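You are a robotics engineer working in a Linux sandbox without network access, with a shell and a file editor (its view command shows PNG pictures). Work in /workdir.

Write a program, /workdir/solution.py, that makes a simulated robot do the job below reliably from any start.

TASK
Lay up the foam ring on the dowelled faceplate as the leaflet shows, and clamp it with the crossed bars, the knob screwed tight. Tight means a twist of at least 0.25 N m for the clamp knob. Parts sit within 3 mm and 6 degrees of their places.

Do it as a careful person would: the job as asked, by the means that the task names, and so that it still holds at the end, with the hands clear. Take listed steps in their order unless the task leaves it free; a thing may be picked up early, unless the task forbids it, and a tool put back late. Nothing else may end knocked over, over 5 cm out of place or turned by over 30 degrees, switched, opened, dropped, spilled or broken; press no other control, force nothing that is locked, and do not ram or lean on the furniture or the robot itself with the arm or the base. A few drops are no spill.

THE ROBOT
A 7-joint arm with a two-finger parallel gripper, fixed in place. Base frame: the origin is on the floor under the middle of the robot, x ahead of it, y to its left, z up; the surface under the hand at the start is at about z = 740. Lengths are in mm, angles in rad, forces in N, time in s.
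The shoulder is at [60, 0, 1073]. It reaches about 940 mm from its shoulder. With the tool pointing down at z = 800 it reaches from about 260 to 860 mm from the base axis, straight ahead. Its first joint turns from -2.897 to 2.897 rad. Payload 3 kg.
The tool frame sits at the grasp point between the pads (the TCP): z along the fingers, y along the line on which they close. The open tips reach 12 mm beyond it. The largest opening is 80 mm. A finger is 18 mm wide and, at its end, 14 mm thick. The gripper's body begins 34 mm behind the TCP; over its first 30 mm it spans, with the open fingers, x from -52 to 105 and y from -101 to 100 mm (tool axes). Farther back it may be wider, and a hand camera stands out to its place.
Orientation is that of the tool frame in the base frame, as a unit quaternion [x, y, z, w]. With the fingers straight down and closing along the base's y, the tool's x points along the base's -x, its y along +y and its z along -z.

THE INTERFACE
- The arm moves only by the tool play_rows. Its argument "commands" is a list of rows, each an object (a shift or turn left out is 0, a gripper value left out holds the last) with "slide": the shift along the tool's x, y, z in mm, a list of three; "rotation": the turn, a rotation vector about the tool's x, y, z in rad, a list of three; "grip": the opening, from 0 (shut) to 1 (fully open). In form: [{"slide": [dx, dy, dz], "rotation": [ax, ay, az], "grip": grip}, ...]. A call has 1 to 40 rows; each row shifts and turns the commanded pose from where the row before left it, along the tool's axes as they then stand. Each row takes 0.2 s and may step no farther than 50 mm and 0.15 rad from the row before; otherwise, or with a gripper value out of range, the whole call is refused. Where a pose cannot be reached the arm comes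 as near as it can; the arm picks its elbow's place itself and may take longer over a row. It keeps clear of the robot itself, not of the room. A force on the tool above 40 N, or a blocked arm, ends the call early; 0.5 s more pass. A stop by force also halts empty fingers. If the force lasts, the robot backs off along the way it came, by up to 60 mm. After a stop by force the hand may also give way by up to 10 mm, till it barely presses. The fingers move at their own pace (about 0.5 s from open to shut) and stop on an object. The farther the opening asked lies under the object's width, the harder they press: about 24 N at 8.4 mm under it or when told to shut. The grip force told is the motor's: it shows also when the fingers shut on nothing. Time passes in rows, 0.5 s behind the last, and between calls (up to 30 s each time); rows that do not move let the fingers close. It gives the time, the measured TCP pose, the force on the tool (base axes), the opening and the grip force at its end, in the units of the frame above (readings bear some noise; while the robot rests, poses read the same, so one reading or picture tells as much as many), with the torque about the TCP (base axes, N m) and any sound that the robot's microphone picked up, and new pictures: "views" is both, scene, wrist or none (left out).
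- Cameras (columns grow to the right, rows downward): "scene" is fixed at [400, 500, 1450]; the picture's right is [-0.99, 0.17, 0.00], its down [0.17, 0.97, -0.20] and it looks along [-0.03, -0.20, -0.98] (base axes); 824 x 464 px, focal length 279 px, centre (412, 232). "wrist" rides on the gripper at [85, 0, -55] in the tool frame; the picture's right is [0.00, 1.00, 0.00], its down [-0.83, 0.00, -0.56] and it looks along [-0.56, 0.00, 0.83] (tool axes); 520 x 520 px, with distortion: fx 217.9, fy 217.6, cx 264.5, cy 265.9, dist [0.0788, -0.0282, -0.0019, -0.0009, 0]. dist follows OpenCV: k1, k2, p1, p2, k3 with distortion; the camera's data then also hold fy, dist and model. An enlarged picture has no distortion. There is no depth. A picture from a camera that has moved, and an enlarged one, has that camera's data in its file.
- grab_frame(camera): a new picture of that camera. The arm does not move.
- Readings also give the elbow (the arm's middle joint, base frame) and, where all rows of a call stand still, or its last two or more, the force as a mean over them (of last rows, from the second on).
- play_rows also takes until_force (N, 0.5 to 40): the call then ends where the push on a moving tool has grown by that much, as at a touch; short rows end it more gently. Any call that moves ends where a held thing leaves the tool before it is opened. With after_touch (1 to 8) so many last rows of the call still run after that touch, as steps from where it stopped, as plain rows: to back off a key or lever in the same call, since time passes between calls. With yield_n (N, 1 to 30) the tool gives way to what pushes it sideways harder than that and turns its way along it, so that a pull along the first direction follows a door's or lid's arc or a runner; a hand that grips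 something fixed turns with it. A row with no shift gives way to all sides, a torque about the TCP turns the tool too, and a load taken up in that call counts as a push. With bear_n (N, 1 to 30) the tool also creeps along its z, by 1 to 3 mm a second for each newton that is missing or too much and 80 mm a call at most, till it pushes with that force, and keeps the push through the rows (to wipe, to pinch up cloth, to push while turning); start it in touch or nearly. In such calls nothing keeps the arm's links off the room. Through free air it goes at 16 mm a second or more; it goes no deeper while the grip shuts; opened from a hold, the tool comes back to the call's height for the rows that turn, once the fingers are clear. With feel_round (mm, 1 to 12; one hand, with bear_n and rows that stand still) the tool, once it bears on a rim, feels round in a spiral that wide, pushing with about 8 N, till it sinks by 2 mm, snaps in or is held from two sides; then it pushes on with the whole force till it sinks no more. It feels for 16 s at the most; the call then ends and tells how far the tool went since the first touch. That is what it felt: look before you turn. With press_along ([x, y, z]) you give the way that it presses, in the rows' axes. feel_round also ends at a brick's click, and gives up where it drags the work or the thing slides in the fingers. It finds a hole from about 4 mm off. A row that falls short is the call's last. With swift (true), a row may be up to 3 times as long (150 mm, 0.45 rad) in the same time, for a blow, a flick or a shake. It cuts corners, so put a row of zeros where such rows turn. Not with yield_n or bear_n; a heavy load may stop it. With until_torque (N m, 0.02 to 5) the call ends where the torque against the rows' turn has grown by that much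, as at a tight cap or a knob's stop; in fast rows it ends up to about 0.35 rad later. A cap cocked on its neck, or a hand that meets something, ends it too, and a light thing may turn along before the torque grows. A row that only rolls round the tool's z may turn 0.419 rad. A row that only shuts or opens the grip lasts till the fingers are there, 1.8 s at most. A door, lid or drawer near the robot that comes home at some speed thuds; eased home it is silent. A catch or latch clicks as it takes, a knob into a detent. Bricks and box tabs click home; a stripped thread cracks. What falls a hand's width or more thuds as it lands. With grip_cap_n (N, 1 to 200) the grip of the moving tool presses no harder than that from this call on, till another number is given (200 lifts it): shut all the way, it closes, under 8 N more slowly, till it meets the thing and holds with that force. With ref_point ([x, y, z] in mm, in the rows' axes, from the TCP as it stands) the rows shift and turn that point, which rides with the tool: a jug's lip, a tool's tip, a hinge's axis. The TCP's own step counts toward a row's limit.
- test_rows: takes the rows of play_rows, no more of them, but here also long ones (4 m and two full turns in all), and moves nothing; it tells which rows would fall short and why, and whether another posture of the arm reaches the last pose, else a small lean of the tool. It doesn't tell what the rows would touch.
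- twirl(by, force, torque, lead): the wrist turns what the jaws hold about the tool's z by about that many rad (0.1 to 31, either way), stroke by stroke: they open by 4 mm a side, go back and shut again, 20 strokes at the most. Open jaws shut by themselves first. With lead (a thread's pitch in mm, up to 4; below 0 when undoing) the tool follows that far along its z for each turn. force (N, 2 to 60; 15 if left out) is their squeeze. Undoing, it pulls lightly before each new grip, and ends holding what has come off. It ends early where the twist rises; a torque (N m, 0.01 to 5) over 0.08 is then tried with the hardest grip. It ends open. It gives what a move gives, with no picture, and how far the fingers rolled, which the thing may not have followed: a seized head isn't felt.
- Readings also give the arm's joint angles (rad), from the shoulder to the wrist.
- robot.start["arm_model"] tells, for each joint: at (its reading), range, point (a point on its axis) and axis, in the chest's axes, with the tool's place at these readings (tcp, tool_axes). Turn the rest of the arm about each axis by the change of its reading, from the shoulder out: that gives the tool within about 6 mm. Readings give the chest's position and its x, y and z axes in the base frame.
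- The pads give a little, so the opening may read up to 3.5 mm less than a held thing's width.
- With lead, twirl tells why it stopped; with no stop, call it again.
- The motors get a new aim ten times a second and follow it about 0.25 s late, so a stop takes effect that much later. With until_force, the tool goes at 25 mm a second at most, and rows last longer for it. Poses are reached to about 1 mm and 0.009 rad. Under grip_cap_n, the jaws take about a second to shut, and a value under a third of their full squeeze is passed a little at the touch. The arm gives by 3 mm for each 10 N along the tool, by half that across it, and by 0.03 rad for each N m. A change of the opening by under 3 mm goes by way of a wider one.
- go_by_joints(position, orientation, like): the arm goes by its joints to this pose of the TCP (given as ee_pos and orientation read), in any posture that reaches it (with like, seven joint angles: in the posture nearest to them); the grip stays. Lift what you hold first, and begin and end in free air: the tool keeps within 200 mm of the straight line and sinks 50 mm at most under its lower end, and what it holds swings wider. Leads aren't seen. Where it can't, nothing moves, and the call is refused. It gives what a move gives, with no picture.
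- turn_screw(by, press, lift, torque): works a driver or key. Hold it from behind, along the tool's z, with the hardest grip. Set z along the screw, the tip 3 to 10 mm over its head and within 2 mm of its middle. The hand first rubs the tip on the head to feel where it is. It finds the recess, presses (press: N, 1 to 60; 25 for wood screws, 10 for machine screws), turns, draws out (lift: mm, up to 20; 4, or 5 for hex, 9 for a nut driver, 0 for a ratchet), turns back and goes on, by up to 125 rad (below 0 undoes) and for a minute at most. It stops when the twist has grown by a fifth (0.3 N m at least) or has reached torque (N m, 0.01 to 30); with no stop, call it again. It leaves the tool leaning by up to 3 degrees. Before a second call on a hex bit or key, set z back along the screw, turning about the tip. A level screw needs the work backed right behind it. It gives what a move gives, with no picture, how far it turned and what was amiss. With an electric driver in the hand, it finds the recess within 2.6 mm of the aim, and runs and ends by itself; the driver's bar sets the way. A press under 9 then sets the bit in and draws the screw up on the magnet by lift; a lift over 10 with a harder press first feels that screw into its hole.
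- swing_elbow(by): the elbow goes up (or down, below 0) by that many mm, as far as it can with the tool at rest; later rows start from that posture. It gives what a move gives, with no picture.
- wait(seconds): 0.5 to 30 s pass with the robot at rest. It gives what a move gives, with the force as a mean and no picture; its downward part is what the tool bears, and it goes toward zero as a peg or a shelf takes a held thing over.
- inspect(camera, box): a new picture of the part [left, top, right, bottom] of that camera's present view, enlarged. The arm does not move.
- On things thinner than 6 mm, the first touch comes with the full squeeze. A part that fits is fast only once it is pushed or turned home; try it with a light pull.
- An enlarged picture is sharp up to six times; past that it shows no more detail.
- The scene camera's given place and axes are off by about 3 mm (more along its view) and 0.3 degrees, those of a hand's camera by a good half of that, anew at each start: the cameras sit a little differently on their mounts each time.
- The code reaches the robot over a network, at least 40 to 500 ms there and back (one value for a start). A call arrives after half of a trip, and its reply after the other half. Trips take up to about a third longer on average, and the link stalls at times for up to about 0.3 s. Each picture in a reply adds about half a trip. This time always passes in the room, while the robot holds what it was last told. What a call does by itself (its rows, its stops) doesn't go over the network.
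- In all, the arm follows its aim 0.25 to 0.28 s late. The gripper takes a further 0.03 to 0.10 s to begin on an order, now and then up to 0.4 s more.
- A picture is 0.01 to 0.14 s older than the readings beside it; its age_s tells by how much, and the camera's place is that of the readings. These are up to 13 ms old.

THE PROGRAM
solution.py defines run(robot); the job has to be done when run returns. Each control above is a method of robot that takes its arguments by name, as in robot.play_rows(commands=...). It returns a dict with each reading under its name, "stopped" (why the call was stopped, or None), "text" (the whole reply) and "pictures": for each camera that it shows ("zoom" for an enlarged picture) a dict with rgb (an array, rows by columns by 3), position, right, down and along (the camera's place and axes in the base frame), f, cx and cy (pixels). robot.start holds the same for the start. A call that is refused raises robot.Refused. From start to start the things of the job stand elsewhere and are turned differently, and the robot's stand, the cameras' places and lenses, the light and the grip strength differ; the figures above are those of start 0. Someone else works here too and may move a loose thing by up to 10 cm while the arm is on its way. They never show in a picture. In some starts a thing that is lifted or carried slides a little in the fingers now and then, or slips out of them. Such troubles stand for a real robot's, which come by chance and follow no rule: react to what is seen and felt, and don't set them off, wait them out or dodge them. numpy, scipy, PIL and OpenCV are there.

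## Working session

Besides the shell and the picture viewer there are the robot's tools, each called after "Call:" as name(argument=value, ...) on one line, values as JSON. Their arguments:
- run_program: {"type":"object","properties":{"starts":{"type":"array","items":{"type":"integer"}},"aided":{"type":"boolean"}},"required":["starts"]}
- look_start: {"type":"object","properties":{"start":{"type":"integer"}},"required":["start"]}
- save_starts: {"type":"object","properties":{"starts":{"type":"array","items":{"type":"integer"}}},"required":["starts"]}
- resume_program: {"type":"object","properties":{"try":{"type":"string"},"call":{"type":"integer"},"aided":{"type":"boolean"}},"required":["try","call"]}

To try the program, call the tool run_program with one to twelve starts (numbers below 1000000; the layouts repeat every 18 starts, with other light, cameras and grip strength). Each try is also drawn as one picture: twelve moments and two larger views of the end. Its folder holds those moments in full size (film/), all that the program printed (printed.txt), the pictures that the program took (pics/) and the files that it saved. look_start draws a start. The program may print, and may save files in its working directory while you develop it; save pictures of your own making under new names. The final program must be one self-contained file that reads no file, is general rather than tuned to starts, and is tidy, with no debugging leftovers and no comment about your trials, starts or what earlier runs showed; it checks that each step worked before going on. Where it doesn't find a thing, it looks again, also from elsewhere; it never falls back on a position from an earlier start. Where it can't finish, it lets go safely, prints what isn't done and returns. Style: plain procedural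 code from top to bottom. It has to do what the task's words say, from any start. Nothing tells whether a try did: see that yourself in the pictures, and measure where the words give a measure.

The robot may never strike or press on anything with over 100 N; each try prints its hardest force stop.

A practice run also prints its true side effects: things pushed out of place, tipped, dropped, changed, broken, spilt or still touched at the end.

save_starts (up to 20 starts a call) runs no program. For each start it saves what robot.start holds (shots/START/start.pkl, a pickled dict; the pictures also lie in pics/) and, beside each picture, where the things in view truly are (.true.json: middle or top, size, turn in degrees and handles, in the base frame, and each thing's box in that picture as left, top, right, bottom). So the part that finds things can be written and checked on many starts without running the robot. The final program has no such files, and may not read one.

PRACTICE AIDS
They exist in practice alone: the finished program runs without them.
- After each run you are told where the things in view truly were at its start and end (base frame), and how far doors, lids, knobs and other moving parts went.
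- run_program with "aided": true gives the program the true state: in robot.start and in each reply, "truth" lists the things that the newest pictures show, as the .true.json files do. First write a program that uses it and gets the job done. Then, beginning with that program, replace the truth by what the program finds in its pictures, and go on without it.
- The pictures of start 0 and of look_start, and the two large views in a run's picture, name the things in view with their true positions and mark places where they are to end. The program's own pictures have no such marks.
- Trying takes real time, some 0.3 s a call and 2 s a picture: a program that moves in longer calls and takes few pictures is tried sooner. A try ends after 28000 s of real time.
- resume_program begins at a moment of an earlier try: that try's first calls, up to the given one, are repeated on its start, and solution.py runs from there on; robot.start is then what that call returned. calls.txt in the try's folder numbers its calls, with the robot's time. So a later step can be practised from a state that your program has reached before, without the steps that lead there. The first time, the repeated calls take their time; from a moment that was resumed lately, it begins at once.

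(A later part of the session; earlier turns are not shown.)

```bash
cd /workdir && cat src/c_vision.py
```

```text
# ---------------------------------------------------------------- pictures

def make_view(picture, on_hand):
    """An undistorted picture with its camera, its colour gradients and the mask of what the hand leaves free."""
    placed = pose(picture['position'])
    placed[:3, :3] = Rotation.from_matrix(np.c_[picture['right'], picture['down'], picture['along']]).as_matrix()
    rgb = np.asarray(picture['rgb'], np.float32)
    smooth = cv2.GaussianBlur(rgb / np.median(rgb), (0, 0), 0.8)
    view = dict(given=placed, camera=placed @ job['mount'] if on_hand else placed, f=picture['f'],
                centre=np.array([picture['cx'], picture['cy']]) - 0.5, log=np.log(cv2.GaussianBlur(rgb, (0, 0), 0.7) + 3),
                dx=cv2.Sobel(smooth, cv2.CV_32F, 1, 0) / 8, dy=cv2.Sobel(smooth, cv2.CV_32F, 0, 1) / 8,
                free=np.zeros(rgb.shape[:2], np.float32), solids=placed_parts())
    view['noise'] = max(0.003, float(np.median(np.linalg.norm(view['dx'], axis=2))))
    view['free'][2:-2, 2:-2] = 1
    if on_hand:
        view['free'][max(0, int(picture['cy'] + 0.78 * picture['f'])):] = 0
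        for low, high in finger_boxes(job['reading']['opening']):
            pixels = project(view, apply(tool_now(), corners(np.subtract(low, 1), np.add(high, 1))))[0]
            cv2.fillConvexPoly(view['free'], cv2.convexHull(np.round(pixels).astype(np.int32)), 0)
    return view


def take_view(points=None):
    """A picture from the hand's camera, enlarged to these points."""
    box = [0, 0, 520, 520]
    if points is not None:
        seen = (apply(inverse(tool_now()), points) - CAMERA_PLACE) @ CAMERA_AXES.T
        pixels = np.clip(265 + 222 * seen[:, :2] / np.maximum(seen[:, 2:], 10), 0, (520, 455))
        half = np.clip(np.ptp(pixels, axis=0).max() / 2 + 8, 45, 260)
        centre = np.clip((pixels.min(0) + pixels.max(0)) / 2, half, 520 - half)
        box = [int(v) for v in (*(centre - half), *(centre + half))]
    return make_view(job['robot'].inspect(camera='wrist', box=box)['pictures']['zoom'], True)


def surroundings(kind, where, margin):
    points = apply(where, EDGES[kind][::5, :3])
    return np.vstack([points + shift for shift in margin * np.vstack([np.eye(3)[:2], -np.eye(3)[:2]])])


def project(view, points, camera=None):
    camera = view['camera'] if camera is None else camera
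    seen = (points - camera[:3, 3]) @ camera[:3, :3]
    depth = np.maximum(seen[..., 2], 1.0)
    return view['centre'] + view['f'] * seen[..., :2] / depth[..., None], depth


def sample(image, pixels):
    pixels = np.clip(pixels, -9, 9999).astype(np.float32)
    return cv2.remap(image, pixels[..., 0], pixels[..., 1], cv2.INTER_LINEAR)


def on_plane(view, image, grid, z):
    """The image as it lies on the level plane at z, at the grid's points."""
    return sample(image, project(view, np.dstack([grid, np.full(grid.shape[:2], z)]))[0])


def make_grid(centre, half, cell):
    steps = np.arange(-np.ceil(half / cell), np.ceil(half / cell) + 1) * cell
    return np.stack(np.meshgrid(centre[0] + steps, centre[1] + steps), -1)


# ---------------------------------------------------------------- fitting a shape to the edges in a picture

def open_edges(view, kind, where):
    """The shape's edge samples that none of the picture's solids hides."""
    points = apply(where, EDGES[kind][:, :3])
    sight = view['camera'][:3, 3] - points
    rays = points + sight / np.linalg.norm(sight, axis=1)[:, None] * np.arange(3.0, 130, 4)[:, None, None]
    hidden = np.zeros(len(points), bool)
    for other, place in view['solids']:
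        hidden |= (solid_distance(other, place, rays) < 0.5).any(1)
    return EDGES[kind][~hidden]


def match_edges(view, edges, where, span):
    """For each visible sample of the edges: the picture's best edge within span mm, and how far off it lies."""
    if len(edges) < 8:
        return None
    axes = where[:3, :3].T
    points = apply(where, edges[:, :3])
    sight = view['camera'][:3, 3] - points
    sight /= np.linalg.norm(sight, axis=1)[:, None]
    side, cap = (edges[:, 6:9] @ axes * sight).sum(1), (edges[:, 9:12] @ axes * sight).sum(1)
    facing = np.where(edges[:, 11] == 0, np.abs(side) < 0.066, np.maximum(side, cap) > 0.1)
    pixels, depth = project(view, points)
    seen = facing & (depth > 15) & (sample(view['free'], pixels[None])[0] > 0.9)
    if seen.sum() < 8:
        return None
    pixels, scale = pixels[seen], view['f'] / depth[seen]
    along = project(view, points[seen] + 0.2 * edges[seen, 3:6] @ axes)[0] - pixels
    along /= np.linalg.norm(along, axis=1)[:, None] + 1e-9
    across = np.c_[-along[:, 1], along[:, 0]]
    reach = np.maximum(span * scale, 1.5)
    steps = np.linspace(-1, 1, 2 * int(np.clip(reach.max(), 8, 40)) + 1)
    probes = pixels[:, None] + across[:, None] * (reach[:, None] * steps)[..., None]
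    dx, dy = sample(view['dx'], probes), sample(view['dy'], probes)
    slope = [np.linalg.norm(dx * d[:, :1, None] + dy * d[:, 1:, None], axis=2) for d in (across, along)]
    strength = (slope[0] - 0.7 * slope[1]) * sample(view['free'], probes)
    peaks = (strength[:, 1:-1] >= strength[:, :-2]) & (strength[:, 1:-1] >= strength[:, 2:])
    best = 1 + np.argmax(peaks * np.sqrt(np.maximum(strength[:, 1:-1], 0)) * np.exp(-steps[1:-1] ** 2), axis=1)
    row = np.arange(len(best))
    before, peak, after = (strength[row, best + i] for i in (-1, 0, 1))
    between = np.clip((after - before) / (2 * (2 * peak - before - after) + 1e-9), -0.5, 0.5)
    off = (steps[best] + between * (steps[1] - steps[0])) * reach
    found = peaks[row, best - 1] & (peak > 2.5 * view['noise'])
    return dict(seen=seen, points=edges[seen, :3][found], pixels=(pixels + across * off[:, None])[found],
                across=across[found], spread=np.maximum(0.35 * span * scale, 0.5)[found],
                agrees=found & (np.abs(off) < np.maximum(0.6 * scale, 0.9)))


def edge_misfit(view, match, where, camera=None):
    pixels = project(view, apply(where, match['points']), camera)[0]
    return ((pixels - match['pixels']) * match['across']).sum(1) / match['spread']


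def robust_solve(misfit, values, leeway):
    """A few steps of least squares that ignore outliers; each value is held to zero within its leeway."""
    free = np.flatnonzero(leeway)
    nudges = np.eye(len(values))[free] * leeway * 1e-3
    values = values.copy()
    for _ in range(3):
        errors = misfit(values)
        slopes = np.array([(misfit(values + nudge) - errors) / 1e-3 for nudge in nudges])
        weighted = slopes / (1 + errors ** 2)
        step = np.linalg.solve(weighted @ slopes.T + np.eye(len(free)), weighted @ errors + values[free] / leeway[free])
        values[free] -= step * leeway[free]
    return values


def fit_shape(view, kind, guess, leeway, spans=(5, 3, 2, 1.2, 0.8)):
    """Fits the pose, free by leeway (shifts and turns, z up). Gives it with the share of edges met."""
    before, values, where = flat(*middle(kind, guess), yaw_of(guess)), np.zeros(6), guess
    after, edges = inverse(before) @ guess, open_edges(view, kind, guess)
    for span in spans:
        match = match_edges(view, edges, where, span)
        if match is None or len(match['points']) < 8:
            return where, 0.0
        values = robust_solve(lambda v: edge_misfit(view, match, before @ pose(v[:3], v[3:]) @ after),
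                              values, np.array(leeway, float))
        where = before @ pose(values[:3], values[3:]) @ after
    return where, edges_met(view, kind, where)


def edges_met(view, kind, where):
    match = match_edges(view, open_edges(view, kind, where), where, 1.0)
    least = 0.25 * np.count_nonzero(EDGES[kind][:, 11])
    return 0.0 if match is None else match['agrees'].sum() / max(len(match['agrees']), least)


def fit_lying(view, kind, guess, spans=(5, 3, 2, 1.2, 0.8)):
    """Fits a loose part at the guess's height and tilt, or, unless it stands upright on the table, also freed of them."""
    where, met = fit_shape(view, kind, guess, (10, 10, 0, 0, 0, 0.2), spans)
    if tilt_of(kind, guess) > 0.01 or above_table(kind, guess) > 1:
        other, other_met = fit_shape(view, kind, where, (8, 8, 4, 0.15, 0.15, 0.15), spans)
        if other_met > met + 0.08 and above_table(kind, other) > -5:
            return other, other_met
    return where, met


# ---------------------------------------------------------------- finding things

def grey_of(view, grid):
    """The table's colour: the median of the duller half of what lies at the grid's points."""
    colours = on_plane(view, view['log'], grid, job['table'])[on_plane(view, view['free'], grid, job['table']) > 0.9]
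    tint = np.linalg.norm(colours - colours.mean(1, keepdims=True), axis=1)
    return np.median(colours[tint <= np.median(tint)], axis=0)


def colour_map(view, kind, grey):
    """For each pixel, from 0 to 1: how much it looks like this kind of part."""
    colours = view['log'] - grey
    red, blue = colours[..., 0] - colours[..., 1], colours[..., 2] - colours[..., 1]
    saturation = np.hypot(red, blue)
    if kind == 'knob':
        return np.clip((-0.4 - colours.mean(2)) / 0.25, 0, 1) * np.clip((0.35 - saturation) / 0.1, 0, 1)
    if kind == 'washer':
        return np.clip((0.2 - saturation) / 0.05, 0, 1) * np.clip((colours.mean(2) + 0.7) / 0.2, 0, 1)
    hue, least, most = COLOURS[kind]
    off_hue = np.abs((np.degrees(np.arctan2(blue, red)) - hue + 180) % 360 - 180)
    width = 20 if kind in ('plain', 'prop', 'plate') else 30
    return np.clip(np.minimum((width - off_hue) / 8, np.minimum(saturation / least - 0.8, 1.2 - saturation / most) / 0.25), 0, 1)


def best_places(score, count, least, apart):
    peaks = np.argwhere((score == ndimage.maximum_filter(score, apart)) & (score > least))
    return sorted(map(tuple, peaks), key=lambda index: -score[index])[:count]


def outline_guesses(view, kind, colour, grid, bottom, top):
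    """Poses at which the part's outline fits the patches that have its colour both at its top and at its foot."""
    cell = grid[0, 1, 0] - grid[0, 0, 0]
    free = np.minimum(on_plane(view, view['free'], grid, top), on_plane(view, view['free'], grid, bottom + 3))
    filled = np.minimum(on_plane(view, colour, grid, top), on_plane(view, colour, grid, bottom + 3))
    filled = filled * free + 0.25 * (1 - free)
    patch = make_grid((0, 0), (ROUNDS.get(kind) or (120 if kind == 'plate' else 100)) + 15, cell)
    turns = np.radians(np.arange(0, 360 if kind in SEGMENTS else 180 if kind in BARS else 1, 5))
    scores = []
    for turn in turns:
        own = patch @ flat(0, 0, 0, turn)[:2, :2] + own_middle(kind)[:2]
        distance = outline_distance(kind, own[..., 0], own[..., 1])
        inside, border = distance < -1, (distance > 2) & (distance < 14)
        scores.append(cv2.filter2D(filled, -1, (inside / inside.sum() - border / border.sum()).astype(np.float32)))
    scores = np.array(scores)
    return [flat(*grid[index], top, turns[scores[:, index[0], index[1]].argmax()]) @ pose(-own_middle(kind))
            for index in best_places(scores.max(0), 6, 0.4, int(50 / cell))]


def ring_guesses(view, kind, centre, half, top):
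    """Poses at which the picture shows the round part's rim with the hole inside it."""
    grid = make_grid(centre, half, 1.25)
    shade = cv2.GaussianBlur(on_plane(view, view['log'].mean(2), grid, top), (0, 0), 0.7)
    dx, dy = cv2.Sobel(shade, cv2.CV_32F, 1, 0) / 8, cv2.Sobel(shade, cv2.CV_32F, 0, 1) / 8
    score = on_plane(view, view['free'], grid, top)
    for radius in (ROUNDS[kind], STUD_HOLE):
        total = np.zeros_like(shade)
        for angle in np.arange(24) * np.pi / 12:
            x, y, _ = direction(angle).astype(np.float32)
            slope = np.clip(np.abs(dx * x + dy * y) - 0.7 * np.abs(dy * x - dx * y), 0, 0.03) / 0.03
            total += np.roll(slope, (-round(radius * y / 1.25), -round(radius * x / 1.25)), (0, 1))
        score = score * total / 24
    return [flat(*grid[index], top) for index in best_places(score, 8, 0.12, 15)]


def colour_share(view, kind, colour, where):
    """How much of the visible top face has the part's colour."""
    own = make_grid(own_middle(kind), 100 if kind not in ROUNDS else 20, 4.0).reshape(-1, 2)
    own = own[(outline_distance(kind, *own.T) < -3) & (np.hypot(*own.T) > 8)]
    pixels = project(view, apply(where, np.c_[own, np.zeros(len(own))]))[0][None]
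    free = sample(view['free'], pixels)
    return (sample(colour, pixels) * free).sum() / max(free.sum(), 0.6 * len(own))


def fallen_guesses(view, kind, colour, centre, half):
    """Rough poses at which the part, toppled or propped up on something, fits the patches of its colour."""
    own = POINTS[kind].mean(0)
    grid, size = make_grid(centre, half, 3.0), np.linalg.norm(POINTS[kind] - own, axis=1).max()
    patches = cv2.GaussianBlur(on_plane(view, colour * view['free'], grid, job['table'] + 20), (0, 0), size / 8)
    known = [middle(part['kind'], part['pose']) for part in job['parts']]
    guesses = []
    for index in best_places(patches, 8, 0.2, int(size / 3)):
        place, eye = np.r_[grid[index], job['table'] + 20], view['camera'][:3, 3]
        if any(np.linalg.norm(place - other) < 18 for other in known):
            continue
        fits = []
        for (roll, pitch, lift), yaw in itertools.product(ways_to_lie(kind), np.arange(24) * np.pi / 12):
            turned = flat(0, 0, 0, yaw) @ pose(turn=(roll, pitch, 0)) @ pose(-own)
            z = lift - above_table(kind, turned)
            guess = shifted(turned, eye + (place - eye) * (z - eye[2]) / (place[2] - eye[2]))
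            if colour_share(view, kind, colour, guess) > 0.4:
                fits.append(fit_shape(view, kind, guess, (10, 10, 0, 0, 0, 0.2), (10, 5, 2.5)))
        guesses += [where for where, _ in sorted(fits, key=lambda fit: -fit[1])[:10]]
    return guesses


def ways_to_lie(kind):
    """How the part may lie after a fall, as (roll, pitch, height above the table)."""
    if kind in ROUNDS:
        pitches = (0.8, np.pi / 2, np.pi) if kind == 'knob' else (0.4, 1.2, np.pi / 2)
        return [(0, pitch, 0) for pitch in pitches] + [(0, np.pi / 2, 23), (0, 0, 23)]
    turns = [(0.2, 0), (0, 0.2), (0.4, 0), (0, 0.45), (np.pi / 2, 0) if kind in BARS else (0, np.pi / 2)]
    return [(sign * roll, sign * pitch, 0) for roll, pitch in turns for sign in (-1, 1)] + [(0, 0, 23)]


def find_parts(view, kind, centre, half, fallen):
    """The poses of the loose parts of this kind within half of the centre, if asked also of fallen ones."""
    colour, top = colour_map(view, kind, job['grey']), job['table'] + HEIGHT[kind]
    if kind == 'washer':
        guesses = ring_guesses(view, kind, centre, half, top)
    else:
        guesses = outline_guesses(view, kind, colour, make_grid(centre, half, 3.0), job['table'], top)
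    fits = [fit_lying(view, kind, guess) for guess in guesses]
    if fallen:
        others = [fit_lying(view, kind, guess) for guess in fallen_guesses(view, kind, colour, centre, half)]
        fits += [(where, met - 0.06) for where, met in others]
    found = []
    for where, met in sorted(fits, key=lambda fit: -fit[1]):
        place = middle(kind, where)
        if (met > 0.6 and colour_share(view, kind, colour, where) > 0.6 and is_open_table(view, place)
                and not any(overlap(kind, where, other) for other in found)):
            found.append(where)
    return found


def overlap(kind, a, b):
    """Tells whether these two poses of a part take up much the same room."""
    return np.mean(solid_distance(kind, a, apply(b, POINTS[kind])) < 6) > 0.3


def is_open_table(view, place):
    """Tells whether the picture shows the table at this place, rather than the plate or the leaflet."""
    if job['leaflet'] is not None:
        ends = apply(inverse(job['leaflet']), [view['camera'][:3, 3], place])
        behind = ends[:, 0] - LEAFLET_SLOPE * ends[:, 2]
        if behind[1] > 0 and abs(np.interp(0, behind, ends[:, 1])) < LEAFLET_HALF:
            return False
    return np.linalg.norm(place[:2] - job['plate'][:2, 3]) > PLATE_RADIUS + 5 and polar(place)[0] < 1000


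def find_leaflet(view):
    """Finds the leaflet's foot, a long straight step up to white, and turns the plate's frame to point its x there."""
    own = np.stack(np.meshgrid(np.arange(210.0, 420, 2), np.arange(-440.0, 441, 4)), -1)
    best, plates = 0.2, [job['plate'] @ flat(0, 0, 0, quarter * np.pi / 2) for quarter in range(4)]
    for plate, skew in itertools.product(plates, np.linspace(-0.08, 0.08, 17)):
        if plate[:3, 0] @ direction(polar(plate[:3, 3])[1]) < 0:
            continue
        frame = plate @ flat(0, 0, -PLATE_HEIGHT, skew)
        grid = own @ frame[:2, :2].T + frame[:2, 3]
        colours = on_plane(view, view['log'], grid, job['table']) - job['grey']
        free, light = on_plane(view, view['free'], grid, job['table']), colours.mean(2)
        white = (np.ptp(colours, axis=2) < 0.2) & (light > 0.1)
        step = np.clip((light[:, 5:] - light[:, :-5]) / 0.15, 0, 1) * white[:, 5:]
        plain = np.linalg.norm(colours[:, 5:] - colours[:, :-5], axis=2) < 0.1
        score = ndimage.uniform_filter1d((step - 0.5 * plain) * free[:, 5:] * free[:, :-5], int(LEAFLET_HALF / 2), 0,
                                         mode='constant')
        if score.max() > best:
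            row, column = np.unravel_index(score.argmax(), score.shape)
            best, job['plate'], job['leaflet'] = score.max(), plate, frame @ pose((*own[row, column + 2], 0))
```

```bash
cd /workdir && cat src/a_kit.py src/b_arm.py
```

```text
"""Lay up the foam ring on the dowelled faceplate and clamp it, in the leaflet's order.

Lengths are in mm, angles in rad. A pose is a 4x4 matrix in the base frame. A part's own frame lies in its top
face, z up: at its hole, or for a foam segment at the centre of the ring, with x through the segment's middle.
"""
import itertools

import cv2
import numpy as np
from scipy import ndimage
from scipy.spatial.transform import Rotation

# ---------------------------------------------------------------- the kit and the robot

STEPS = ['prop'] + ['green'] * 4 + ['cream'] * 4 + ['pink'] * 4 + ['plain', 'blue', 'washer', 'knob']
SEGMENTS = {'green': (109.0, 30.0), 'cream': (105.0, 15.0), 'pink': (101.0, 30.0)}    # outer radius, holes' degrees
ROUNDS = {'prop': 17.0, 'washer': 16.0, 'knob': 22.0}                                 # outer radius
BARS = ('plain', 'blue')
HEIGHT = dict(prop=75.0, green=25.0, cream=25.0, pink=25.0, plain=20.0, blue=20.0, washer=10.0, knob=28.0)
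SEAT = dict(prop=75.0, green=25.0, cream=50.0, pink=75.0, plain=95.0, blue=95.0, washer=105.0, knob=133.0)
RING_INNER, SEGMENT_HOLE, STUD_HOLE, KNOB_HUB, KNOB_STAR = 63.1, 4.8, 5.8, 10.0, 16.0
BAR_HALF_LENGTH, BAR_HALF_WIDTH, NOTCH_HALF = 100.0, 17.0, 17.9
PLATE_RADIUS, PLATE_HEIGHT, DOWEL_HEIGHT, STUD_HEIGHT = 120.0, 21.0, 90.0, 122.5
LEAFLET_HALF, LEAFLET_SLOPE = 214.0, 0.42
DOWEL_ANGLES = np.radians([quarter + side for quarter in (0, 90, 180, 270) for side in (-15, 15)])
DOWELS = 84.1 * np.c_[np.cos(DOWEL_ANGLES), np.sin(DOWEL_ANGLES)]
GRASP_HEIGHT = dict(prop=-7.0, green=-3.0, cream=-3.0, pink=-3.0, plain=-2.0, blue=-2.0, washer=3.5, knob=-6.0)
PITCHES = (0.0, -0.12, 0.12, -0.25, 0.25, 0.4)
APPROACH_GAP, RELEASE_GAP, HOVER = 13.0, 8.0, 42.0
NUDGES = ((0, 0), (0.9, 0.5), (-0.9, -0.5), (-0.5, 0.9), (0.5, -0.9))
THREAD_PITCH, KNOB_TORQUE = 1.5, 0.45

# Hue (degrees) and range of saturation in the plane of log(R/G), log(B/G), against the grey of the table.
COLOURS = dict(green=(-160, 0.18, 2.0), cream=(-70, 0.10, 0.42), pink=(-5, 0.18, 0.9), blue=(135, 0.22, 3.0),
               plain=(-58, 0.30, 1.3), prop=(-58, 0.30, 1.3), plate=(-33, 0.35, 1.5))

TABLE_GUESS = 740.0
SHOULDER = np.array([60.0, 0.0, 1073.0])
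WRIST_NEAR, WRIST_FAR = 222.0, 709.0        # usable distances from the shoulder to the wrist
YAW_RANGE = (-1.75, 3.3)                    # usable yaw of the tool against the arm's direction
CAMERA_PLACE = np.array([85.0, -1.0, -55.5])
CAMERA_AXES = np.array([[0.0, 1.0, 0.0], [-0.827, 0.0, -0.562], [-0.562, 0.0, 0.827]])
PLATE_STANDS = ((0.0, 0.5, 235, 0), (-1.3, 0.0, 165, 60), (-0.3, 0.0, 165, -70), (0.6, 0.15, 290, 100),
                (1.4, -0.15, 235, -80), (2.0, 0.0, 165, 70), (2.9, 0.0, 175, -40))
UP = np.array([0.0, 0.0, 1.0])

job = {}    # what is known of the arm, the table and the parts


# ---------------------------------------------------------------- poses

def pose(place=(0, 0, 0), turn=(0, 0, 0)):
    matrix = np.eye(4)
    matrix[:3, :3] = cv2.Rodrigues(np.array(turn, float))[0]
    matrix[:3, 3] = place
    return matrix


def flat(x, y, z, yaw=0.0):
    return pose((x, y, z), (0, 0, yaw))


def tool_down(place, yaw, pitch=0.0):
    """Fingers down, the camera behind them as seen along yaw; a positive pitch swings the tips backward."""
    return flat(*place, yaw) @ pose(turn=(0, np.pi + pitch, 0))


def shifted(matrix, shift):
    return pose(shift) @ matrix


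def raised(matrix, height):
    return shifted(matrix, (0, 0, height))


def at_height(matrix, z):
    return raised(matrix, z - matrix[2, 3])


def inverse(matrix):
    return np.linalg.inv(matrix)


def apply(matrix, points):
    return np.asarray(points, float) @ matrix[:3, :3].T + matrix[:3, 3]


def turn_of(matrix):
    return Rotation.from_matrix(matrix[:3, :3]).as_rotvec()


def angle_between(a, b):
    return np.linalg.norm(turn_of(inverse(a) @ b))


def yaw_of(matrix):
    return np.arctan2(matrix[1, 0], matrix[0, 0])


def lean_of(matrix):
    return np.arccos(min(1.0, abs(matrix[2, 2])))


def backed(tool, distance):
    """The tool drawn back from a grasp, as straight up as the pads' plane allows."""
    way = UP - tool[2, 1] * tool[:3, 1]
    return shifted(tool, distance * way / np.linalg.norm(way))


def direction(angle):
    return np.array([np.cos(angle), np.sin(angle), 0.0])


def polar(place):
    x, y = np.asarray(place[:2]) - SHOULDER[:2]
    return np.hypot(x, y), np.arctan2(y, x)


def lean_and_yaw(tool):
    """Splits the tool's orientation into its lean from straight down and its yaw, unwound as the wrist has it."""
    axis = np.cross(-UP, tool[:3, 2])
    lean = axis / max(np.linalg.norm(axis), 1e-9) * np.arccos(np.clip(-tool[2, 2], -1, 1))
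    upright = pose(turn=-lean) @ tool
    middle = polar(tool[:3, 3])[1] + np.mean(YAW_RANGE)
    yaw = np.arctan2(-upright[1, 0], -upright[0, 0])
    return lean, middle + (yaw - middle + np.pi) % (2 * np.pi) - np.pi


def wrist_turn(tool):
    return lean_and_yaw(tool)[1] - polar(tool[:3, 3])[1]


def in_reach(tool, spare=0.0):
    flange = tool[:3, 3] - 207.0 * tool[:3, 2] - SHOULDER
    along = flange @ tool[:3, 2]
    across = np.linalg.norm(flange - along * tool[:3, 2])
    return (WRIST_NEAR + spare < np.hypot(along, across - 88.0) < WRIST_FAR - spare
            and YAW_RANGE[0] + spare / 100 < wrist_turn(tool) < YAW_RANGE[1] - spare / 100)


# ---------------------------------------------------------------- shapes

def own_middle(kind):
    """The middle of the part's top face, in its own frame."""
    return np.array([0.92 * (SEGMENTS[kind][0] + RING_INNER) / 2 if kind in SEGMENTS else 0.0, 0.0, 0.0])


def middle(kind, where):
    return apply(where, own_middle(kind))


def outline_distance(kind, x, y):
    """Signed distance from the part's outline as seen from above, in its own frame."""
    if kind in SEGMENTS:
        radius = np.hypot(x, y)
        a, b = np.maximum(radius - SEGMENTS[kind][0], RING_INNER - radius), (np.abs(y) - x) * np.sqrt(0.5)
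    elif kind in BARS:
        a, b = np.abs(x) - BAR_HALF_LENGTH, np.abs(y) - BAR_HALF_WIDTH
    else:
        return np.hypot(x, y) - ROUNDS.get(kind, PLATE_RADIUS)
    return beyond_both(a, b)


def solid_distance(kind, where, points):
    x, y, z = apply(inverse(where), points).T
    return beyond_both(outline_distance(kind, x, y), np.maximum(z, -z - HEIGHT[kind]))


def tilt_of(kind, where):
    """How far the part is from upright; all but the knob and the bars are alike both ways up."""
    return np.arccos(np.clip(where[2, 2], -1, 1)) if kind in BARS + ('knob',) else lean_of(where)


def is_toppled(kind, where):
    return tilt_of(kind, where) > (0.3 if kind in ROUNDS else 0.7)


def above_table(kind, where):
    return apply(where, POINTS[kind])[:, 2].min() - job['table']


def placed_parts():
    return [(kind, job['plate'] @ seat) for kind, seat in job['placed']]


def beyond_both(a, b):
    return np.hypot(np.maximum(a, 0), np.maximum(b, 0)) + np.minimum(np.maximum(a, b), 0)


def arc_edge(centre, radius, count, span=np.pi, outward=1, cap=1):
    """Edge samples, one to a row: point, tangent, normal of the side face, normal of the top or bottom face.

    A sample without the last lies on a round side and shows only in outline."""
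    angles = np.linspace(-span, span, count, endpoint=span < np.pi)
    radial = np.c_[np.cos(angles), np.sin(angles), np.zeros(count)]
    return np.c_[centre + radius * radial, np.cross(UP, radial), outward * radial, np.tile(cap * UP, (count, 1))]


def line_edge(start, end, count, side, cap=1):
    tangent = np.subtract(end, start) / np.linalg.norm(np.subtract(end, start))
    return np.c_[np.linspace(start, end, count), np.tile(np.r_[tangent, side, cap * UP], (count, 1))]


def hole_edge(centre, radius, cap=1):
    return arc_edge(centre, radius, 20, outward=0, cap=cap)


def segment_edges(kind):
    outer, holes = SEGMENTS[kind]
    edges = []
    for z, cap in ((0.0, 1), (-HEIGHT[kind], -1)):
        edges += [arc_edge((0, 0, z), outer, 36, 0.74, 1, cap), arc_edge((0, 0, z), RING_INNER, 24, 0.72, -1, cap)]
        for side in (-1, 1):
            along, out = direction(side * np.pi / 4), direction(side * 3 * np.pi / 4)
            origin = z * UP - 0.5 * out
            edges.append(line_edge(origin + (RING_INNER + 3) * along, origin + (outer - 3) * along, 14, out, cap))
            edges.append(hole_edge(z * UP + np.hypot(*DOWELS[0]) * direction(side * np.radians(holes)),
                                   SEGMENT_HOLE, cap))
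    return edges


def bar_edges(kind):
    length, width, notched = BAR_HALF_LENGTH, BAR_HALF_WIDTH, 1 if kind == 'plain' else -1
    edges = []
    for z, cap in ((0.0, 1), (-HEIGHT[kind], -1)):
        floor = -HEIGHT[kind] / 2 if cap == notched else z
        edges.append(hole_edge((0, 0, floor), STUD_HOLE, cap))
        for s in (-1, 1):
            edges += [line_edge((e * 21, s * width, z), (e * 97, s * width, z), 16, (0, s, 0), cap) for e in (-1, 1)]
            edges.append(line_edge((-14, s * width, floor), (14, s * width, floor), 6, (0, s, 0), cap))
            edges.append(line_edge((s * length, -14, z), (s * length, 14, z), 14, (s, 0, 0), cap))
            if cap == notched:
                edges.append(line_edge((s * NOTCH_HALF, -14, z), (s * NOTCH_HALF, 14, z), 10, (-s, 0, 0), cap))
    return edges


def round_edges(kind):
    radius, depth = ROUNDS[kind], KNOB_STAR if kind == 'knob' else HEIGHT[kind]
    hole = 5.3 if kind == 'knob' else STUD_HOLE
    edges = [arc_edge((0, 0, 0), radius, 48), hole_edge((0, 0, 0), hole),
             arc_edge((0, 0, -depth), radius, 48, cap=-1), hole_edge((0, 0, -HEIGHT[kind]), hole, -1)]
    if kind == 'knob':
        edges.append(arc_edge((0, 0, -HEIGHT[kind]), KNOB_HUB, 24, cap=-1))
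    if kind == 'prop':
        sides = [direction(angle) for angle in np.arange(48) * np.pi / 24]
        edges += [line_edge(radius * side - 4 * UP, radius * side - (depth - 4) * UP, 14, side, 0) for side in sides]
    return edges


EDGES = {kind: np.vstack(segment_edges(kind)) for kind in SEGMENTS}
EDGES.update({kind: np.vstack(bar_edges(kind)) for kind in BARS})
EDGES.update({kind: np.vstack(round_edges(kind)) for kind in ROUNDS})
EDGES['rim'] = arc_edge((0, 0, 0), PLATE_RADIUS, 90)
EDGES['tips'] = np.vstack([arc_edge((x, y, DOWEL_HEIGHT), 2.1, 12) for x, y in DOWELS])
EDGES['plate'] = np.vstack([EDGES['rim'], EDGES['tips'], arc_edge((0, 0, STUD_HEIGHT), 4.0, 16)])


def face_points(kind):
    """Points all over the part's top face and along its edges."""
    x, y = np.mgrid[-120:121:8, -120:121:8].reshape(2, -1)
    inside = outline_distance(kind, x, y) < 0
    return np.vstack([np.c_[x, y, 0 * x][inside], EDGES[kind][:, :3]])


POINTS = {kind: face_points(kind) for kind in EDGES if kind in HEIGHT}
PINS = [(x, y, 4.0, DOWEL_HEIGHT) for x, y in DOWELS] + [(0.0, 0.0, 5.0, STUD_HEIGHT)]
POINTS['plate'] = np.vstack([face_points('rim')] + [arc_edge((x, y, z), radius, 8)[:, :3] for x, y, radius, top in PINS
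                                                     for z in np.linspace(10, top, 12)])
POINTS['leaflet'] = np.array([(LEAFLET_SLOPE * up, side, up) for up in range(0, 290, 10)
                              for side in np.linspace(-LEAFLET_HALF - 10, LEAFLET_HALF + 10, 45)])

# Boxes round the hand, in the tool's frame: body, its swell, the box at its back, camera, bracket, wrist.
HAND_BOXES = [((-22, -103, -100), (22, 103, -34)), ((-32, -70, -100), (32, 70, -50)), ((-53, -35, -100), (0, 35, -55)),
              ((72, -16, -80), (108, 16, -40)), ((0, -8, -100), (85, 8, -66)), ((-65, -90, -190), (65, 90, -105))]


def finger_boxes(opening):
    boxes = []
    for inner, outer, near, far in ((0, 14, -8, 12), (4, 21, -21, -8), (4, 27, -34, -21)):
        inner, outer = inner + opening / 2, outer + opening / 2
        boxes += [((-9, inner, near), (9, outer, far)), ((-9, -outer, near), (9, -inner, far))]
    return boxes


def corners(low, high):
    return np.array(list(itertools.product(*zip(low, high))), float)


HAND_CORNERS = np.vstack([corners(*box) for box in HAND_BOXES])


# ---------------------------------------------------------------- the arm

def tool_now():
    reading = job['reading']
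    return pose(reading['ee_pos'], Rotation.from_quat(reading['orientation']).as_rotvec())


def is_at(aim, slack):
    return np.linalg.norm(tool_now()[:3, 3] - aim[:3, 3]) < slack and angle_between(tool_now(), aim) < slack / 200


def note(reading, aim=None, trust=0.0):
    """Takes in a reply and tells whether the arm got to the aim.

    The arm wanders about its aim, more so in fast moves. The pose from which the next rows count is therefore moved
    toward the measured one only by the share trust."""
    job['reading'] = reading
    expected = aim is not None and not reading['stopped']
    if expected and not is_at(aim, 5):
        job['reading'] = job['robot'].wait(seconds=1.5)
    arrived = expected and is_at(aim, 11)
    job['aim'] = tool_now()
    if arrived:
        job['aim'] = shifted(job['aim'], (1 - trust) * (aim[:3, 3] - job['aim'][:3, 3]))
    return arrived


def rows_between(start, end, step):
    turn = turn_of(inverse(start) @ end)
    shift = end[:3, 3] - start[:3, 3]
    count = int(max(1, np.ceil(np.linalg.norm(shift) / step), np.ceil(np.linalg.norm(turn) / 0.14)))
    axes = [(start @ pose(turn=turn * i / count))[:3, :3] for i in range(count)]
    return [{'slide': (a.T @ shift / count).tolist(), 'rotation': (turn / count).tolist()} for a in axes]


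def follow(path, step=45.0, opening=None, **options):
    """Moves the tool through the poses of the path. Tells whether it got to the last one."""
    rows, aims = [], []
    aim = job['aim']
    for end in path:
        for row in rows_between(aim, end, step):
            aim = aim @ pose(row['slide'], row['rotation'])
            rows.append(row)
            aims.append(aim)
    if opening is not None:
        rows[0]['grip'] = min(opening / 80.0, 1.0)
    for first in range(0, len(rows), 40):
        reply = job['robot'].play_rows(commands=rows[first:first + 40], **options)
        if not note(reply, aims[first:first + 40][-1], 0.5 if step < 4 else 0.15):
            return False
    return True


def set_grip(opening):
    note(job['robot'].play_rows(commands=[{'grip': min(opening / 80.0, 1.0)}]), job['aim'])
    return job['reading']['opening']


def level_path(start, end):
    """Straight from pose to pose, round the zone too near the shoulder, the wrist turning within its range."""
    (lean_a, yaw_a), (lean_b, yaw_b) = lean_and_yaw(start), lean_and_yaw(end)
    nearest = min(polar(start[:3, 3])[0], polar(end[:3, 3])[0], 360.0)
    count = int(max(1, np.ceil(np.linalg.norm(end[:3, 3] - start[:3, 3]) / 38), np.ceil(abs(yaw_b - yaw_a) / 0.125),
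                    np.ceil(np.linalg.norm(lean_b - lean_a) / 0.06)))
    path = []
    for share in np.arange(1, count + 1) / count:
        place = start[:3, 3] + share * (end[:3, 3] - start[:3, 3])
        radius, azimuth = polar(place)
        place = place + max(0.0, nearest - radius) * direction(azimuth)
        path.append(pose(place, lean_a + share * (lean_b - lean_a)) @ tool_down((0, 0, 0), yaw_a + share * (yaw_b - yaw_a)))
    return path


def travel_height(hanging=15.0):
    return job['table'] + PLATE_HEIGHT + STUD_HEIGHT + hanging + 25.0


def go_to(target, hanging=15.0, opening=None):
    """Up, across above the stud with what hangs under the tool, and down to the target, where it settles."""
    start, height = job['aim'], travel_height(hanging)
    if np.linalg.norm(target[:2, 3] - start[:2, 3]) < 25 and angle_between(start, target) < 0.3:
        return follow([target] * 3, opening=opening)
    if start[2, 3] < height - 5 and not follow([at_height(start, height)]):
        return False
    path = level_path(job['aim'], at_height(target, max(height, target[2, 3])))
    return follow(path + [path[-1]] + [target] * 4, opening=opening)
```

```bash
cd /workdir && cat src/d_plate.py src/e_plan.py
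```

```text
# ---------------------------------------------------------------- the faceplate and the table

def plate_guesses(view):
    grid = make_grid((300, 0), 800, 6.0)
    near = grid[np.hypot(*(grid - (500, 0)).transpose(2, 0, 1)) < 600][None, ::5]
    colour = colour_map(view, 'plate', grey_of(view, near))
    top = job['table'] + PLATE_HEIGHT
    return [guess for guess in outline_guesses(view, 'plate', colour, grid, top - 8, top)
            if 300 < polar(guess[:3, 3])[0] < 750]


def plate_stand(plate, turn, pitch, distance, aside):
    """The pose for looking at the plate with the wrist turned and pitched so, from that far off and that far aside."""
    tool = tool_down((0, 0, 0), polar(plate[:3, 3])[1] + turn, pitch)
    focus = CAMERA_PLACE + np.array([aside, -0.15 * distance, distance]) @ CAMERA_AXES
    return shifted(tool, plate[:3, 3] + 70 * UP - apply(tool, focus))


def fit_plate(view, guess):
    """Fits the plate by its rim, and then its turn by the dowels' tips."""
    rim = fit_shape(view, 'rim', guess, (30, 30, 10, 0, 0, 0), (20, 10, 5, 2, 1))[0]
    shade = view['log'][..., 1]
    turns = np.radians(np.arange(-45, 45, 0.5))
    tips = np.array([apply(rim @ flat(0, 0, 0, turn), np.c_[DOWELS, np.full(8, DOWEL_HEIGHT)]) for turn in turns])
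    light = cv2.GaussianBlur(shade, (0, 0), 4) - cv2.GaussianBlur(shade, (0, 0), 9)
    score = np.minimum(sample(light, project(view, tips)[0]), 0.15).sum(1)
    fits = [fit_shape(view, 'plate', rim @ flat(0, 0, 0, turns[index[0]]), (3, 3, 4, 0.01, 0.01, 0.05), (3, 2, 1.2, 0.8))
            for index in best_places(score, 4, -9, 7)]
    where = max(fits, key=lambda fit: fit[1])[0]
    return where, edges_met(view, 'tips', where)


def calibrate(views, fits):
    """Solves for the plate's pose and the camera's seat on its mount, from views all round the plate."""
    first = flat(*fits[0][:3, 3], yaw_of(fits[0]))
    values = np.zeros(10)
    for span in (2.0, 1.2, 0.8):
        matches = [match_edges(view, EDGES['plate'], fit, span) for view, fit in zip(views, fits)]

        def misfit(v):
            plate, mount = first @ flat(*v[:4]), pose(v[4:7], v[7:])
            return np.concatenate([edge_misfit(view, match, plate, view['given'] @ mount)
                                   for view, match in zip(views, matches)])

        for _ in range(4):
            values = robust_solve(misfit, values, np.array([20, 20, 20, 0.1, 1.5, 1.5, 2, 0.002, 0.002, 0.002]))
    job['plate'], job['mount'] = first @ flat(*values[:4]), pose(values[4:7], values[7:])
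    job['table'] = job['plate'][2, 3] - PLATE_HEIGHT
    for view in views:
        view['camera'] = view['given'] @ job['mount']
    return min(edges_met(view, 'tips', job['plate']) for view in views)


def measure_plate(guess):
    views, fits = [], []
    for stand in PLATE_STANDS:
        go_to(plate_stand(guess, *stand), opening=80)
        view = take_view(surroundings('plate', guess, 20))
        where, met = fit_plate(view, guess)
        if met > 0.5:
            views.append(view)
            fits.append(where)
            guess = flat(*where[:3, 3], yaw_of(where))
        elif not views:
            return False
    if len(views) < 5 or calibrate(views, fits) < 0.5:
        return False
    ring = arc_edge(job['plate'][:3, 3], PLATE_RADIUS + 25, 200)[None, :, :2]
    job['grey'] = np.median([grey_of(view, ring) for view in views], axis=0)
    return True


def look_over(place, height):
    """A wide picture of the table round this place, from about that height."""
    radius, azimuth = polar(place)
    tool = np.clip(radius - 0.25 * height + 70, 400, 660) * direction(azimuth) + SHOULDER
    go_to(tool_down((*tool[:2], job['table'] + height - 70), azimuth, 0.2), opening=80)
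    return take_view()


def locate_plate():
    """Finds the plate in the scene camera's picture, or else by looking round with the hand's camera."""
    for azimuth in (None, 0.0, 0.8, -0.8, None):
        if azimuth is None:
            view = make_view(job['robot'].grab_frame(camera='scene')['pictures']['scene'], False)
        else:
            view = look_over(SHOULDER + 500 * direction(azimuth), 430)
        if any(measure_plate(guess) for guess in plate_guesses(view)[:2]):
            return True
    return False


def follow_plate():
    """Looks whether the plate is where it was, and measures it anew if not. Tells whether its place is known."""
    before = job['plate']
    view = look_over(before[:3, 3], 330)
    if edges_met(view, 'plate', before) > 0.5:
        return True
    fits = [fit_shape(view, 'rim', shifted(before, (x, y, 0)), (30, 30, 0, 0, 0, 0), (20, 10, 5, 2, 1))
            for x, y in itertools.product(range(-120, 121, 20), repeat=2)]
    if not measure_plate(max(fits, key=lambda fit: fit[1])[0]):
        return False
    turned = [job['plate'] @ flat(0, 0, 0, quarter * np.pi / 2) for quarter in range(4)]
    job['plate'] = min(turned, key=lambda plate: angle_between(plate, before))
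    return True


def steps_left():
    return STEPS[len(job['placed']):]


def kinds_left():
    return list(dict.fromkeys(steps_left()))


def update_parts(view, centre, half):
    """Brings the list of loose parts up to date with what this picture shows round the centre."""
    for kind in kinds_left():
        known = [part for part in job['parts'] if part['kind'] == kind]
        fallen = job['stretch'] is not None and kind == steps_left()[0] and kind in missing_kinds()
        for where in find_parts(view, kind, centre, half, fallen):
            same = [part for part in known if overlap(kind, part['pose'], where)]
            part = same[0] if same else dict(kind=kind, failures=0)
            part.update(pose=where, view=view)
            if not same:
                job['parts'].append(part)
        for part in known:
            points = apply(part['pose'], EDGES[kind][:, :3])
            in_sight = sample(view['free'], project(view, points)[0][None]).mean() > 0.85
            gone = colour_share(view, kind, colour_map(view, kind, job['grey']), part['pose']) < 0.5
            if part['view'] is not view and in_sight and (gone or edges_met(view, kind, part['pose']) < 0.3):
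                forget(part)


def forget(part):
    job['parts'] = [other for other in job['parts'] if other is not part]


def missing_kinds():
    found = [part['kind'] for part in job['parts']]
    return [kind for kind in kinds_left() if found.count(kind) < steps_left().count(kind)]


def survey(enough):
    """Looks over the table, from high up and then from nearer, till enough() holds."""
    places = [(90, 0, 420), (90, 400, 420), (90, -400, 420)]
    places += [(ahead, side, 300) for ahead in (200, -40) for side in (0, 270, -270, 520, -520)]
    for ahead, side, height in places:
        place = apply(job['plate'], (ahead, side, 0))
        view = look_over(place, height)
        if job['leaflet'] is None and side == 0:
            find_leaflet(view)
        update_parts(view, place, 0.95 * height)
        if enough():
            return True
    return False


# ---------------------------------------------------------------- planning

def stack_points():
    return np.vstack([apply(where, POINTS[kind]) for kind, where in placed_parts() + [('plate', job['plate'])]])


def obstacles(part, where):
    """Points on everything else near the part: the plate, what is on it, the leaflet and the loose parts."""
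    points = [apply(other['pose'], POINTS[other['kind']]) for other in job['parts'] if other is not part]
    points = np.vstack(points + [stack_points(), apply(job['leaflet'], POINTS['leaflet'])])
    return points[np.linalg.norm(points - middle(part['kind'], where), axis=1) < 260]


def hand_clearance(tool, opening, points):
    own = apply(inverse(tool), points)
    own = own[(np.abs(own - (25, 0, -80)) < (110, 130, 130)).all(1)]
    least = apply(tool, HAND_CORNERS)[:, 2].min() - job['table'] - 6
    if apply(tool, corners((-9, -opening / 2 - 14, 12), (9, opening / 2 + 14, 12)))[:, 2].min() < job['table']:
        return 0.0
    for low, high in HAND_BOXES + finger_boxes(opening):
        outside = np.maximum(np.maximum(low - own, own - high), 0)
        least = min(least, np.sqrt((outside ** 2).sum(1).min(initial=1e4)))
    return least


def grip_width(kind):
    return SEGMENTS[kind][0] - RING_INNER + 0.6 if kind in SEGMENTS else 2 * ROUNDS.get(kind, BAR_HALF_WIDTH)


def grasps(kind):
    """The ways to hold the part, as (awkwardness, the tool's pose in the part's frame)."""
    z = GRASP_HEIGHT[kind]
    if kind in SEGMENTS:
        radius = (SEGMENTS[kind][0] + RING_INNER - 0.6) / 2
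        holds = [(2 * angle ** 2 / 0.3, radius * direction(angle) + z * UP, angle + side * np.pi / 2)
                 for angle in np.linspace(-0.56, 0.56, 9) for side in (-1, 1)]
    elif kind in BARS:
        holds = [(abs(offset - 42) / 20, offset * direction(yaw) + z * UP, yaw)
                 for offset in (37, 42, 49, 56) for yaw in (0, np.pi)]
    else:
        holds = [(0.0, z * UP, yaw) for yaw in np.arange(24) * np.pi / 12]
    pitches = (0.0,) if kind == 'knob' else (0.0, -0.1, 0.1) if kind == 'washer' else PITCHES
    return [(cost + 4 * abs(pitch), tool_down(place, yaw, pitch)) for cost, place, yaw in holds for pitch in pitches]


def righting_grasps(kind, where):
    """The ways to hold a toppled round part so that pitching the hand stands it up, in the form of grasps()."""
    yaws = np.arctan2(where[1, 2], where[0, 2]) + np.arange(0, 2 * np.pi, np.pi if lean_of(where) > 0.2 else np.pi / 6)
    options = []
    for yaw, depth, pitch in itertools.product(yaws, (18, 57) if kind == 'prop' else (8,), np.arange(-0.45, 0.95, 0.15)):
        spot = apply(where, (0, 0, -depth))
        tool = tool_down((*spot[:2], max(spot[2], job['table'] + 17)), yaw, pitch)
        if hand_clearance(tool, 80, apply(where, POINTS[kind])) > 2:
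            options.append((10 * best_pitch(kind, inverse(tool) @ where)[0] + abs(pitch), inverse(where) @ tool))
    return [option for option in options if option[0] < 10 * (tilt_of(kind, where) - 0.5)]


def best_pitch(kind, held):
    """The tool's pitch that sets the held part down most upright, with the hand off the table: (tilt left, pitch)."""
    options = [(np.inf, 0.0)]
    for pitch in np.arange(-0.9, 0.91, 0.03):
        tool = tool_down((0, 0, 0), 0, pitch)
        tilt = tilt_of(kind, tool @ held)
        if tilt < min(options)[0] and hand_clearance(on_table(kind, held, tool), 60, np.zeros((0, 3))) > 4:
            options.append((tilt, pitch))
    return min(options)


def on_table(kind, held, tool):
    return raised(tool, -above_table(kind, tool @ held))


def plan_set_down(part, held):
    """The tool's pose for setting the held part down upright on a free spot near where it lay, or None."""
    kind, pitch = part['kind'], best_pitch(part['kind'], held)[1]
    start = middle(kind, part['pose'])
    places = make_grid(start, 300, 30.0).reshape(-1, 2)
    for room, place in itertools.product((40, 15), places[np.argsort(np.linalg.norm(places - start[:2], axis=1))]):
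        if cv2.pointPolygonTest(job['stretch'], tuple(place), True) < 25:
            continue
        points = obstacles(part, flat(*place, start[2]))
        for turn in np.array((0, 1, -1, 2, -2, 3, -3, 4)) * np.pi / 4:
            tool = on_table(kind, held, tool_down((*place, 0), lean_and_yaw(tool_now())[1] + turn, pitch))
            if solid_distance(kind, tool @ held, points).min(initial=99) < room:
                break
            if in_reach(tool, 25) and in_reach(raised(tool, 180), 25) and hand_clearance(tool, 60, points) > 8:
                return tool
    return None


def free_seats(kind, where):
    """The poses, in the plate's frame, in which this part may be laid; a round one as it is turned now."""
    if kind in SEGMENTS:
        turns = np.arange(4) * np.pi / 2 + (0 if kind == 'cream' else np.pi / 4)
        seats = [flat(0, 0, SEAT[kind], turn) for turn in turns]
        return [seat for seat in seats if not any(np.allclose(seat, taken) for _, taken in job['placed'])]
    if kind in BARS:
        return [flat(0, 0, SEAT[kind], turn + (kind == 'plain') * np.pi / 2) for turn in (0, np.pi)]
    return [flat(0, 0, SEAT[kind], turn) for turn in np.arange(8) * np.pi / 4 + yaw_of(inverse(job['plate']) @ where)]


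def seat_for(kind, where, grasp):
    """The free seat that the arm reaches most easily with this grasp, or None."""
    best, least = None, np.inf
    for seat in free_seats(kind, where):
        tool = job['plate'] @ seat @ grasp
        strain = abs(wrist_turn(tool) - np.mean(YAW_RANGE))
        if strain < least and all(in_reach(at_height(tool, job['plate'][2, 3] + z)) for z in (90, 190)):
            best, least = seat, strain
    return best


def plan_pick(part, where=None):
    """The best grasp of the part that the arm reaches, there and at a seat, with the hand clear: (cost, grasp)."""
    kind, where = part['kind'], part['pose'] if where is None else where
    toppled, spare, opening = is_toppled(kind, where), 15.0 * part['failures'], grip_width(kind) + APPROACH_GAP
    options = grasps(kind) if not toppled else righting_grasps(kind, where) if kind in ROUNDS else []
    best, points = (np.inf, None), obstacles(part, where)
    for cost, grasp in sorted(options, key=lambda option: option[0]):
        tool = where @ grasp
        if cost >= best[0]:
            break
        if (in_reach(tool, spare) and in_reach(raised(tool, 140), spare)
                and (toppled or seat_for(kind, where, grasp) is not None)):
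            room = hand_clearance(tool, opening, points)
            cost += 0.3 * max(0.0, 14 - room) + 0.5 * (not in_reach(tool, spare + 15)) + 4 * lean_of(tool)
            if room > 3.5 and cost < best[0]:
                best = (cost, grasp)
    return best


def slide_is_free(part, shift):
    """Tells whether the part can slide by this shift, clear of all else and within the stretch of the table in use."""
    kind, points = part['kind'], obstacles(part, shifted(part['pose'], shift / 2))
    rooms = [solid_distance(kind, shifted(part['pose'], share * shift), points).min(initial=99)
             for share in np.linspace(0, 1, 6)]
    end = middle(kind, part['pose']) + shift
    return min(rooms) > min(6.0, rooms[0] - 0.5) and cv2.pointPolygonTest(job['stretch'], tuple(end[:2]), True) > 15


def press_spots(kind, where):
    if is_toppled(kind, where):
        points = apply(where, POINTS[kind])
        return [points[points[:, 2] > points[:, 2].max() - 1.5].mean(0)]
    if kind in SEGMENTS:
        return apply(where, [(SEGMENTS[kind][0] + RING_INNER) / 2 * direction(angle) for angle in (0, -0.35, 0.35)])
    return apply(where, [(offset, 0, 0) for offset in ((-32, 32, -60, 60) if kind in BARS else (0,))])


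def plan_press(spots, yaw, shift, points, spare=5.0):
    """A pose in which the shut fingers' tips rest on one of the spots and can go on by this shift, or None."""
    for lean, spot, turn in itertools.product((0.0, 0.2, 0.4, 0.6, -0.42, 0.8), spots, (0, 6, 1, -1, 5, 7, 2, -2, 4, 8, 3, -3)):
        tool = tool_down(spot, yaw + turn * np.pi / 6, lean) @ pose((9 * np.sign(lean), 0, -12))
        ways = [shifted(tool, share * shift) for share in (0, 0.5, 1)]
        if (all(in_reach(way, spare) and in_reach(raised(way, 140), spare) for way in ways)
                and all(hand_clearance(way, 0.0, points) > 5 for way in ways)):
            return tool
    return None


def plan_slide(part):
    """A shift that brings the part to where it can be picked, with the pose for pressing on it, or None."""
    best, least = None, np.inf
    for distance in (15, 28, 45, 70, 100, 140):
        for angle in np.arange(16) * np.pi / 8:
            shift = distance * direction(angle)
            if distance / 30 < least and slide_is_free(part, shift):
                cost = plan_pick(part, shifted(part['pose'], shift))[0] + distance / 30
                points = obstacles(part, shifted(part['pose'], shift / 2))
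                spots = press_spots(part['kind'], part['pose'])
                spare = 5 + 15.0 * part['failures']
                tool = plan_press(spots, polar(spots[0])[1], shift, points, spare) if cost < least else None
                if tool is not None:
                    best, least = (shift, tool), cost
    return best
```

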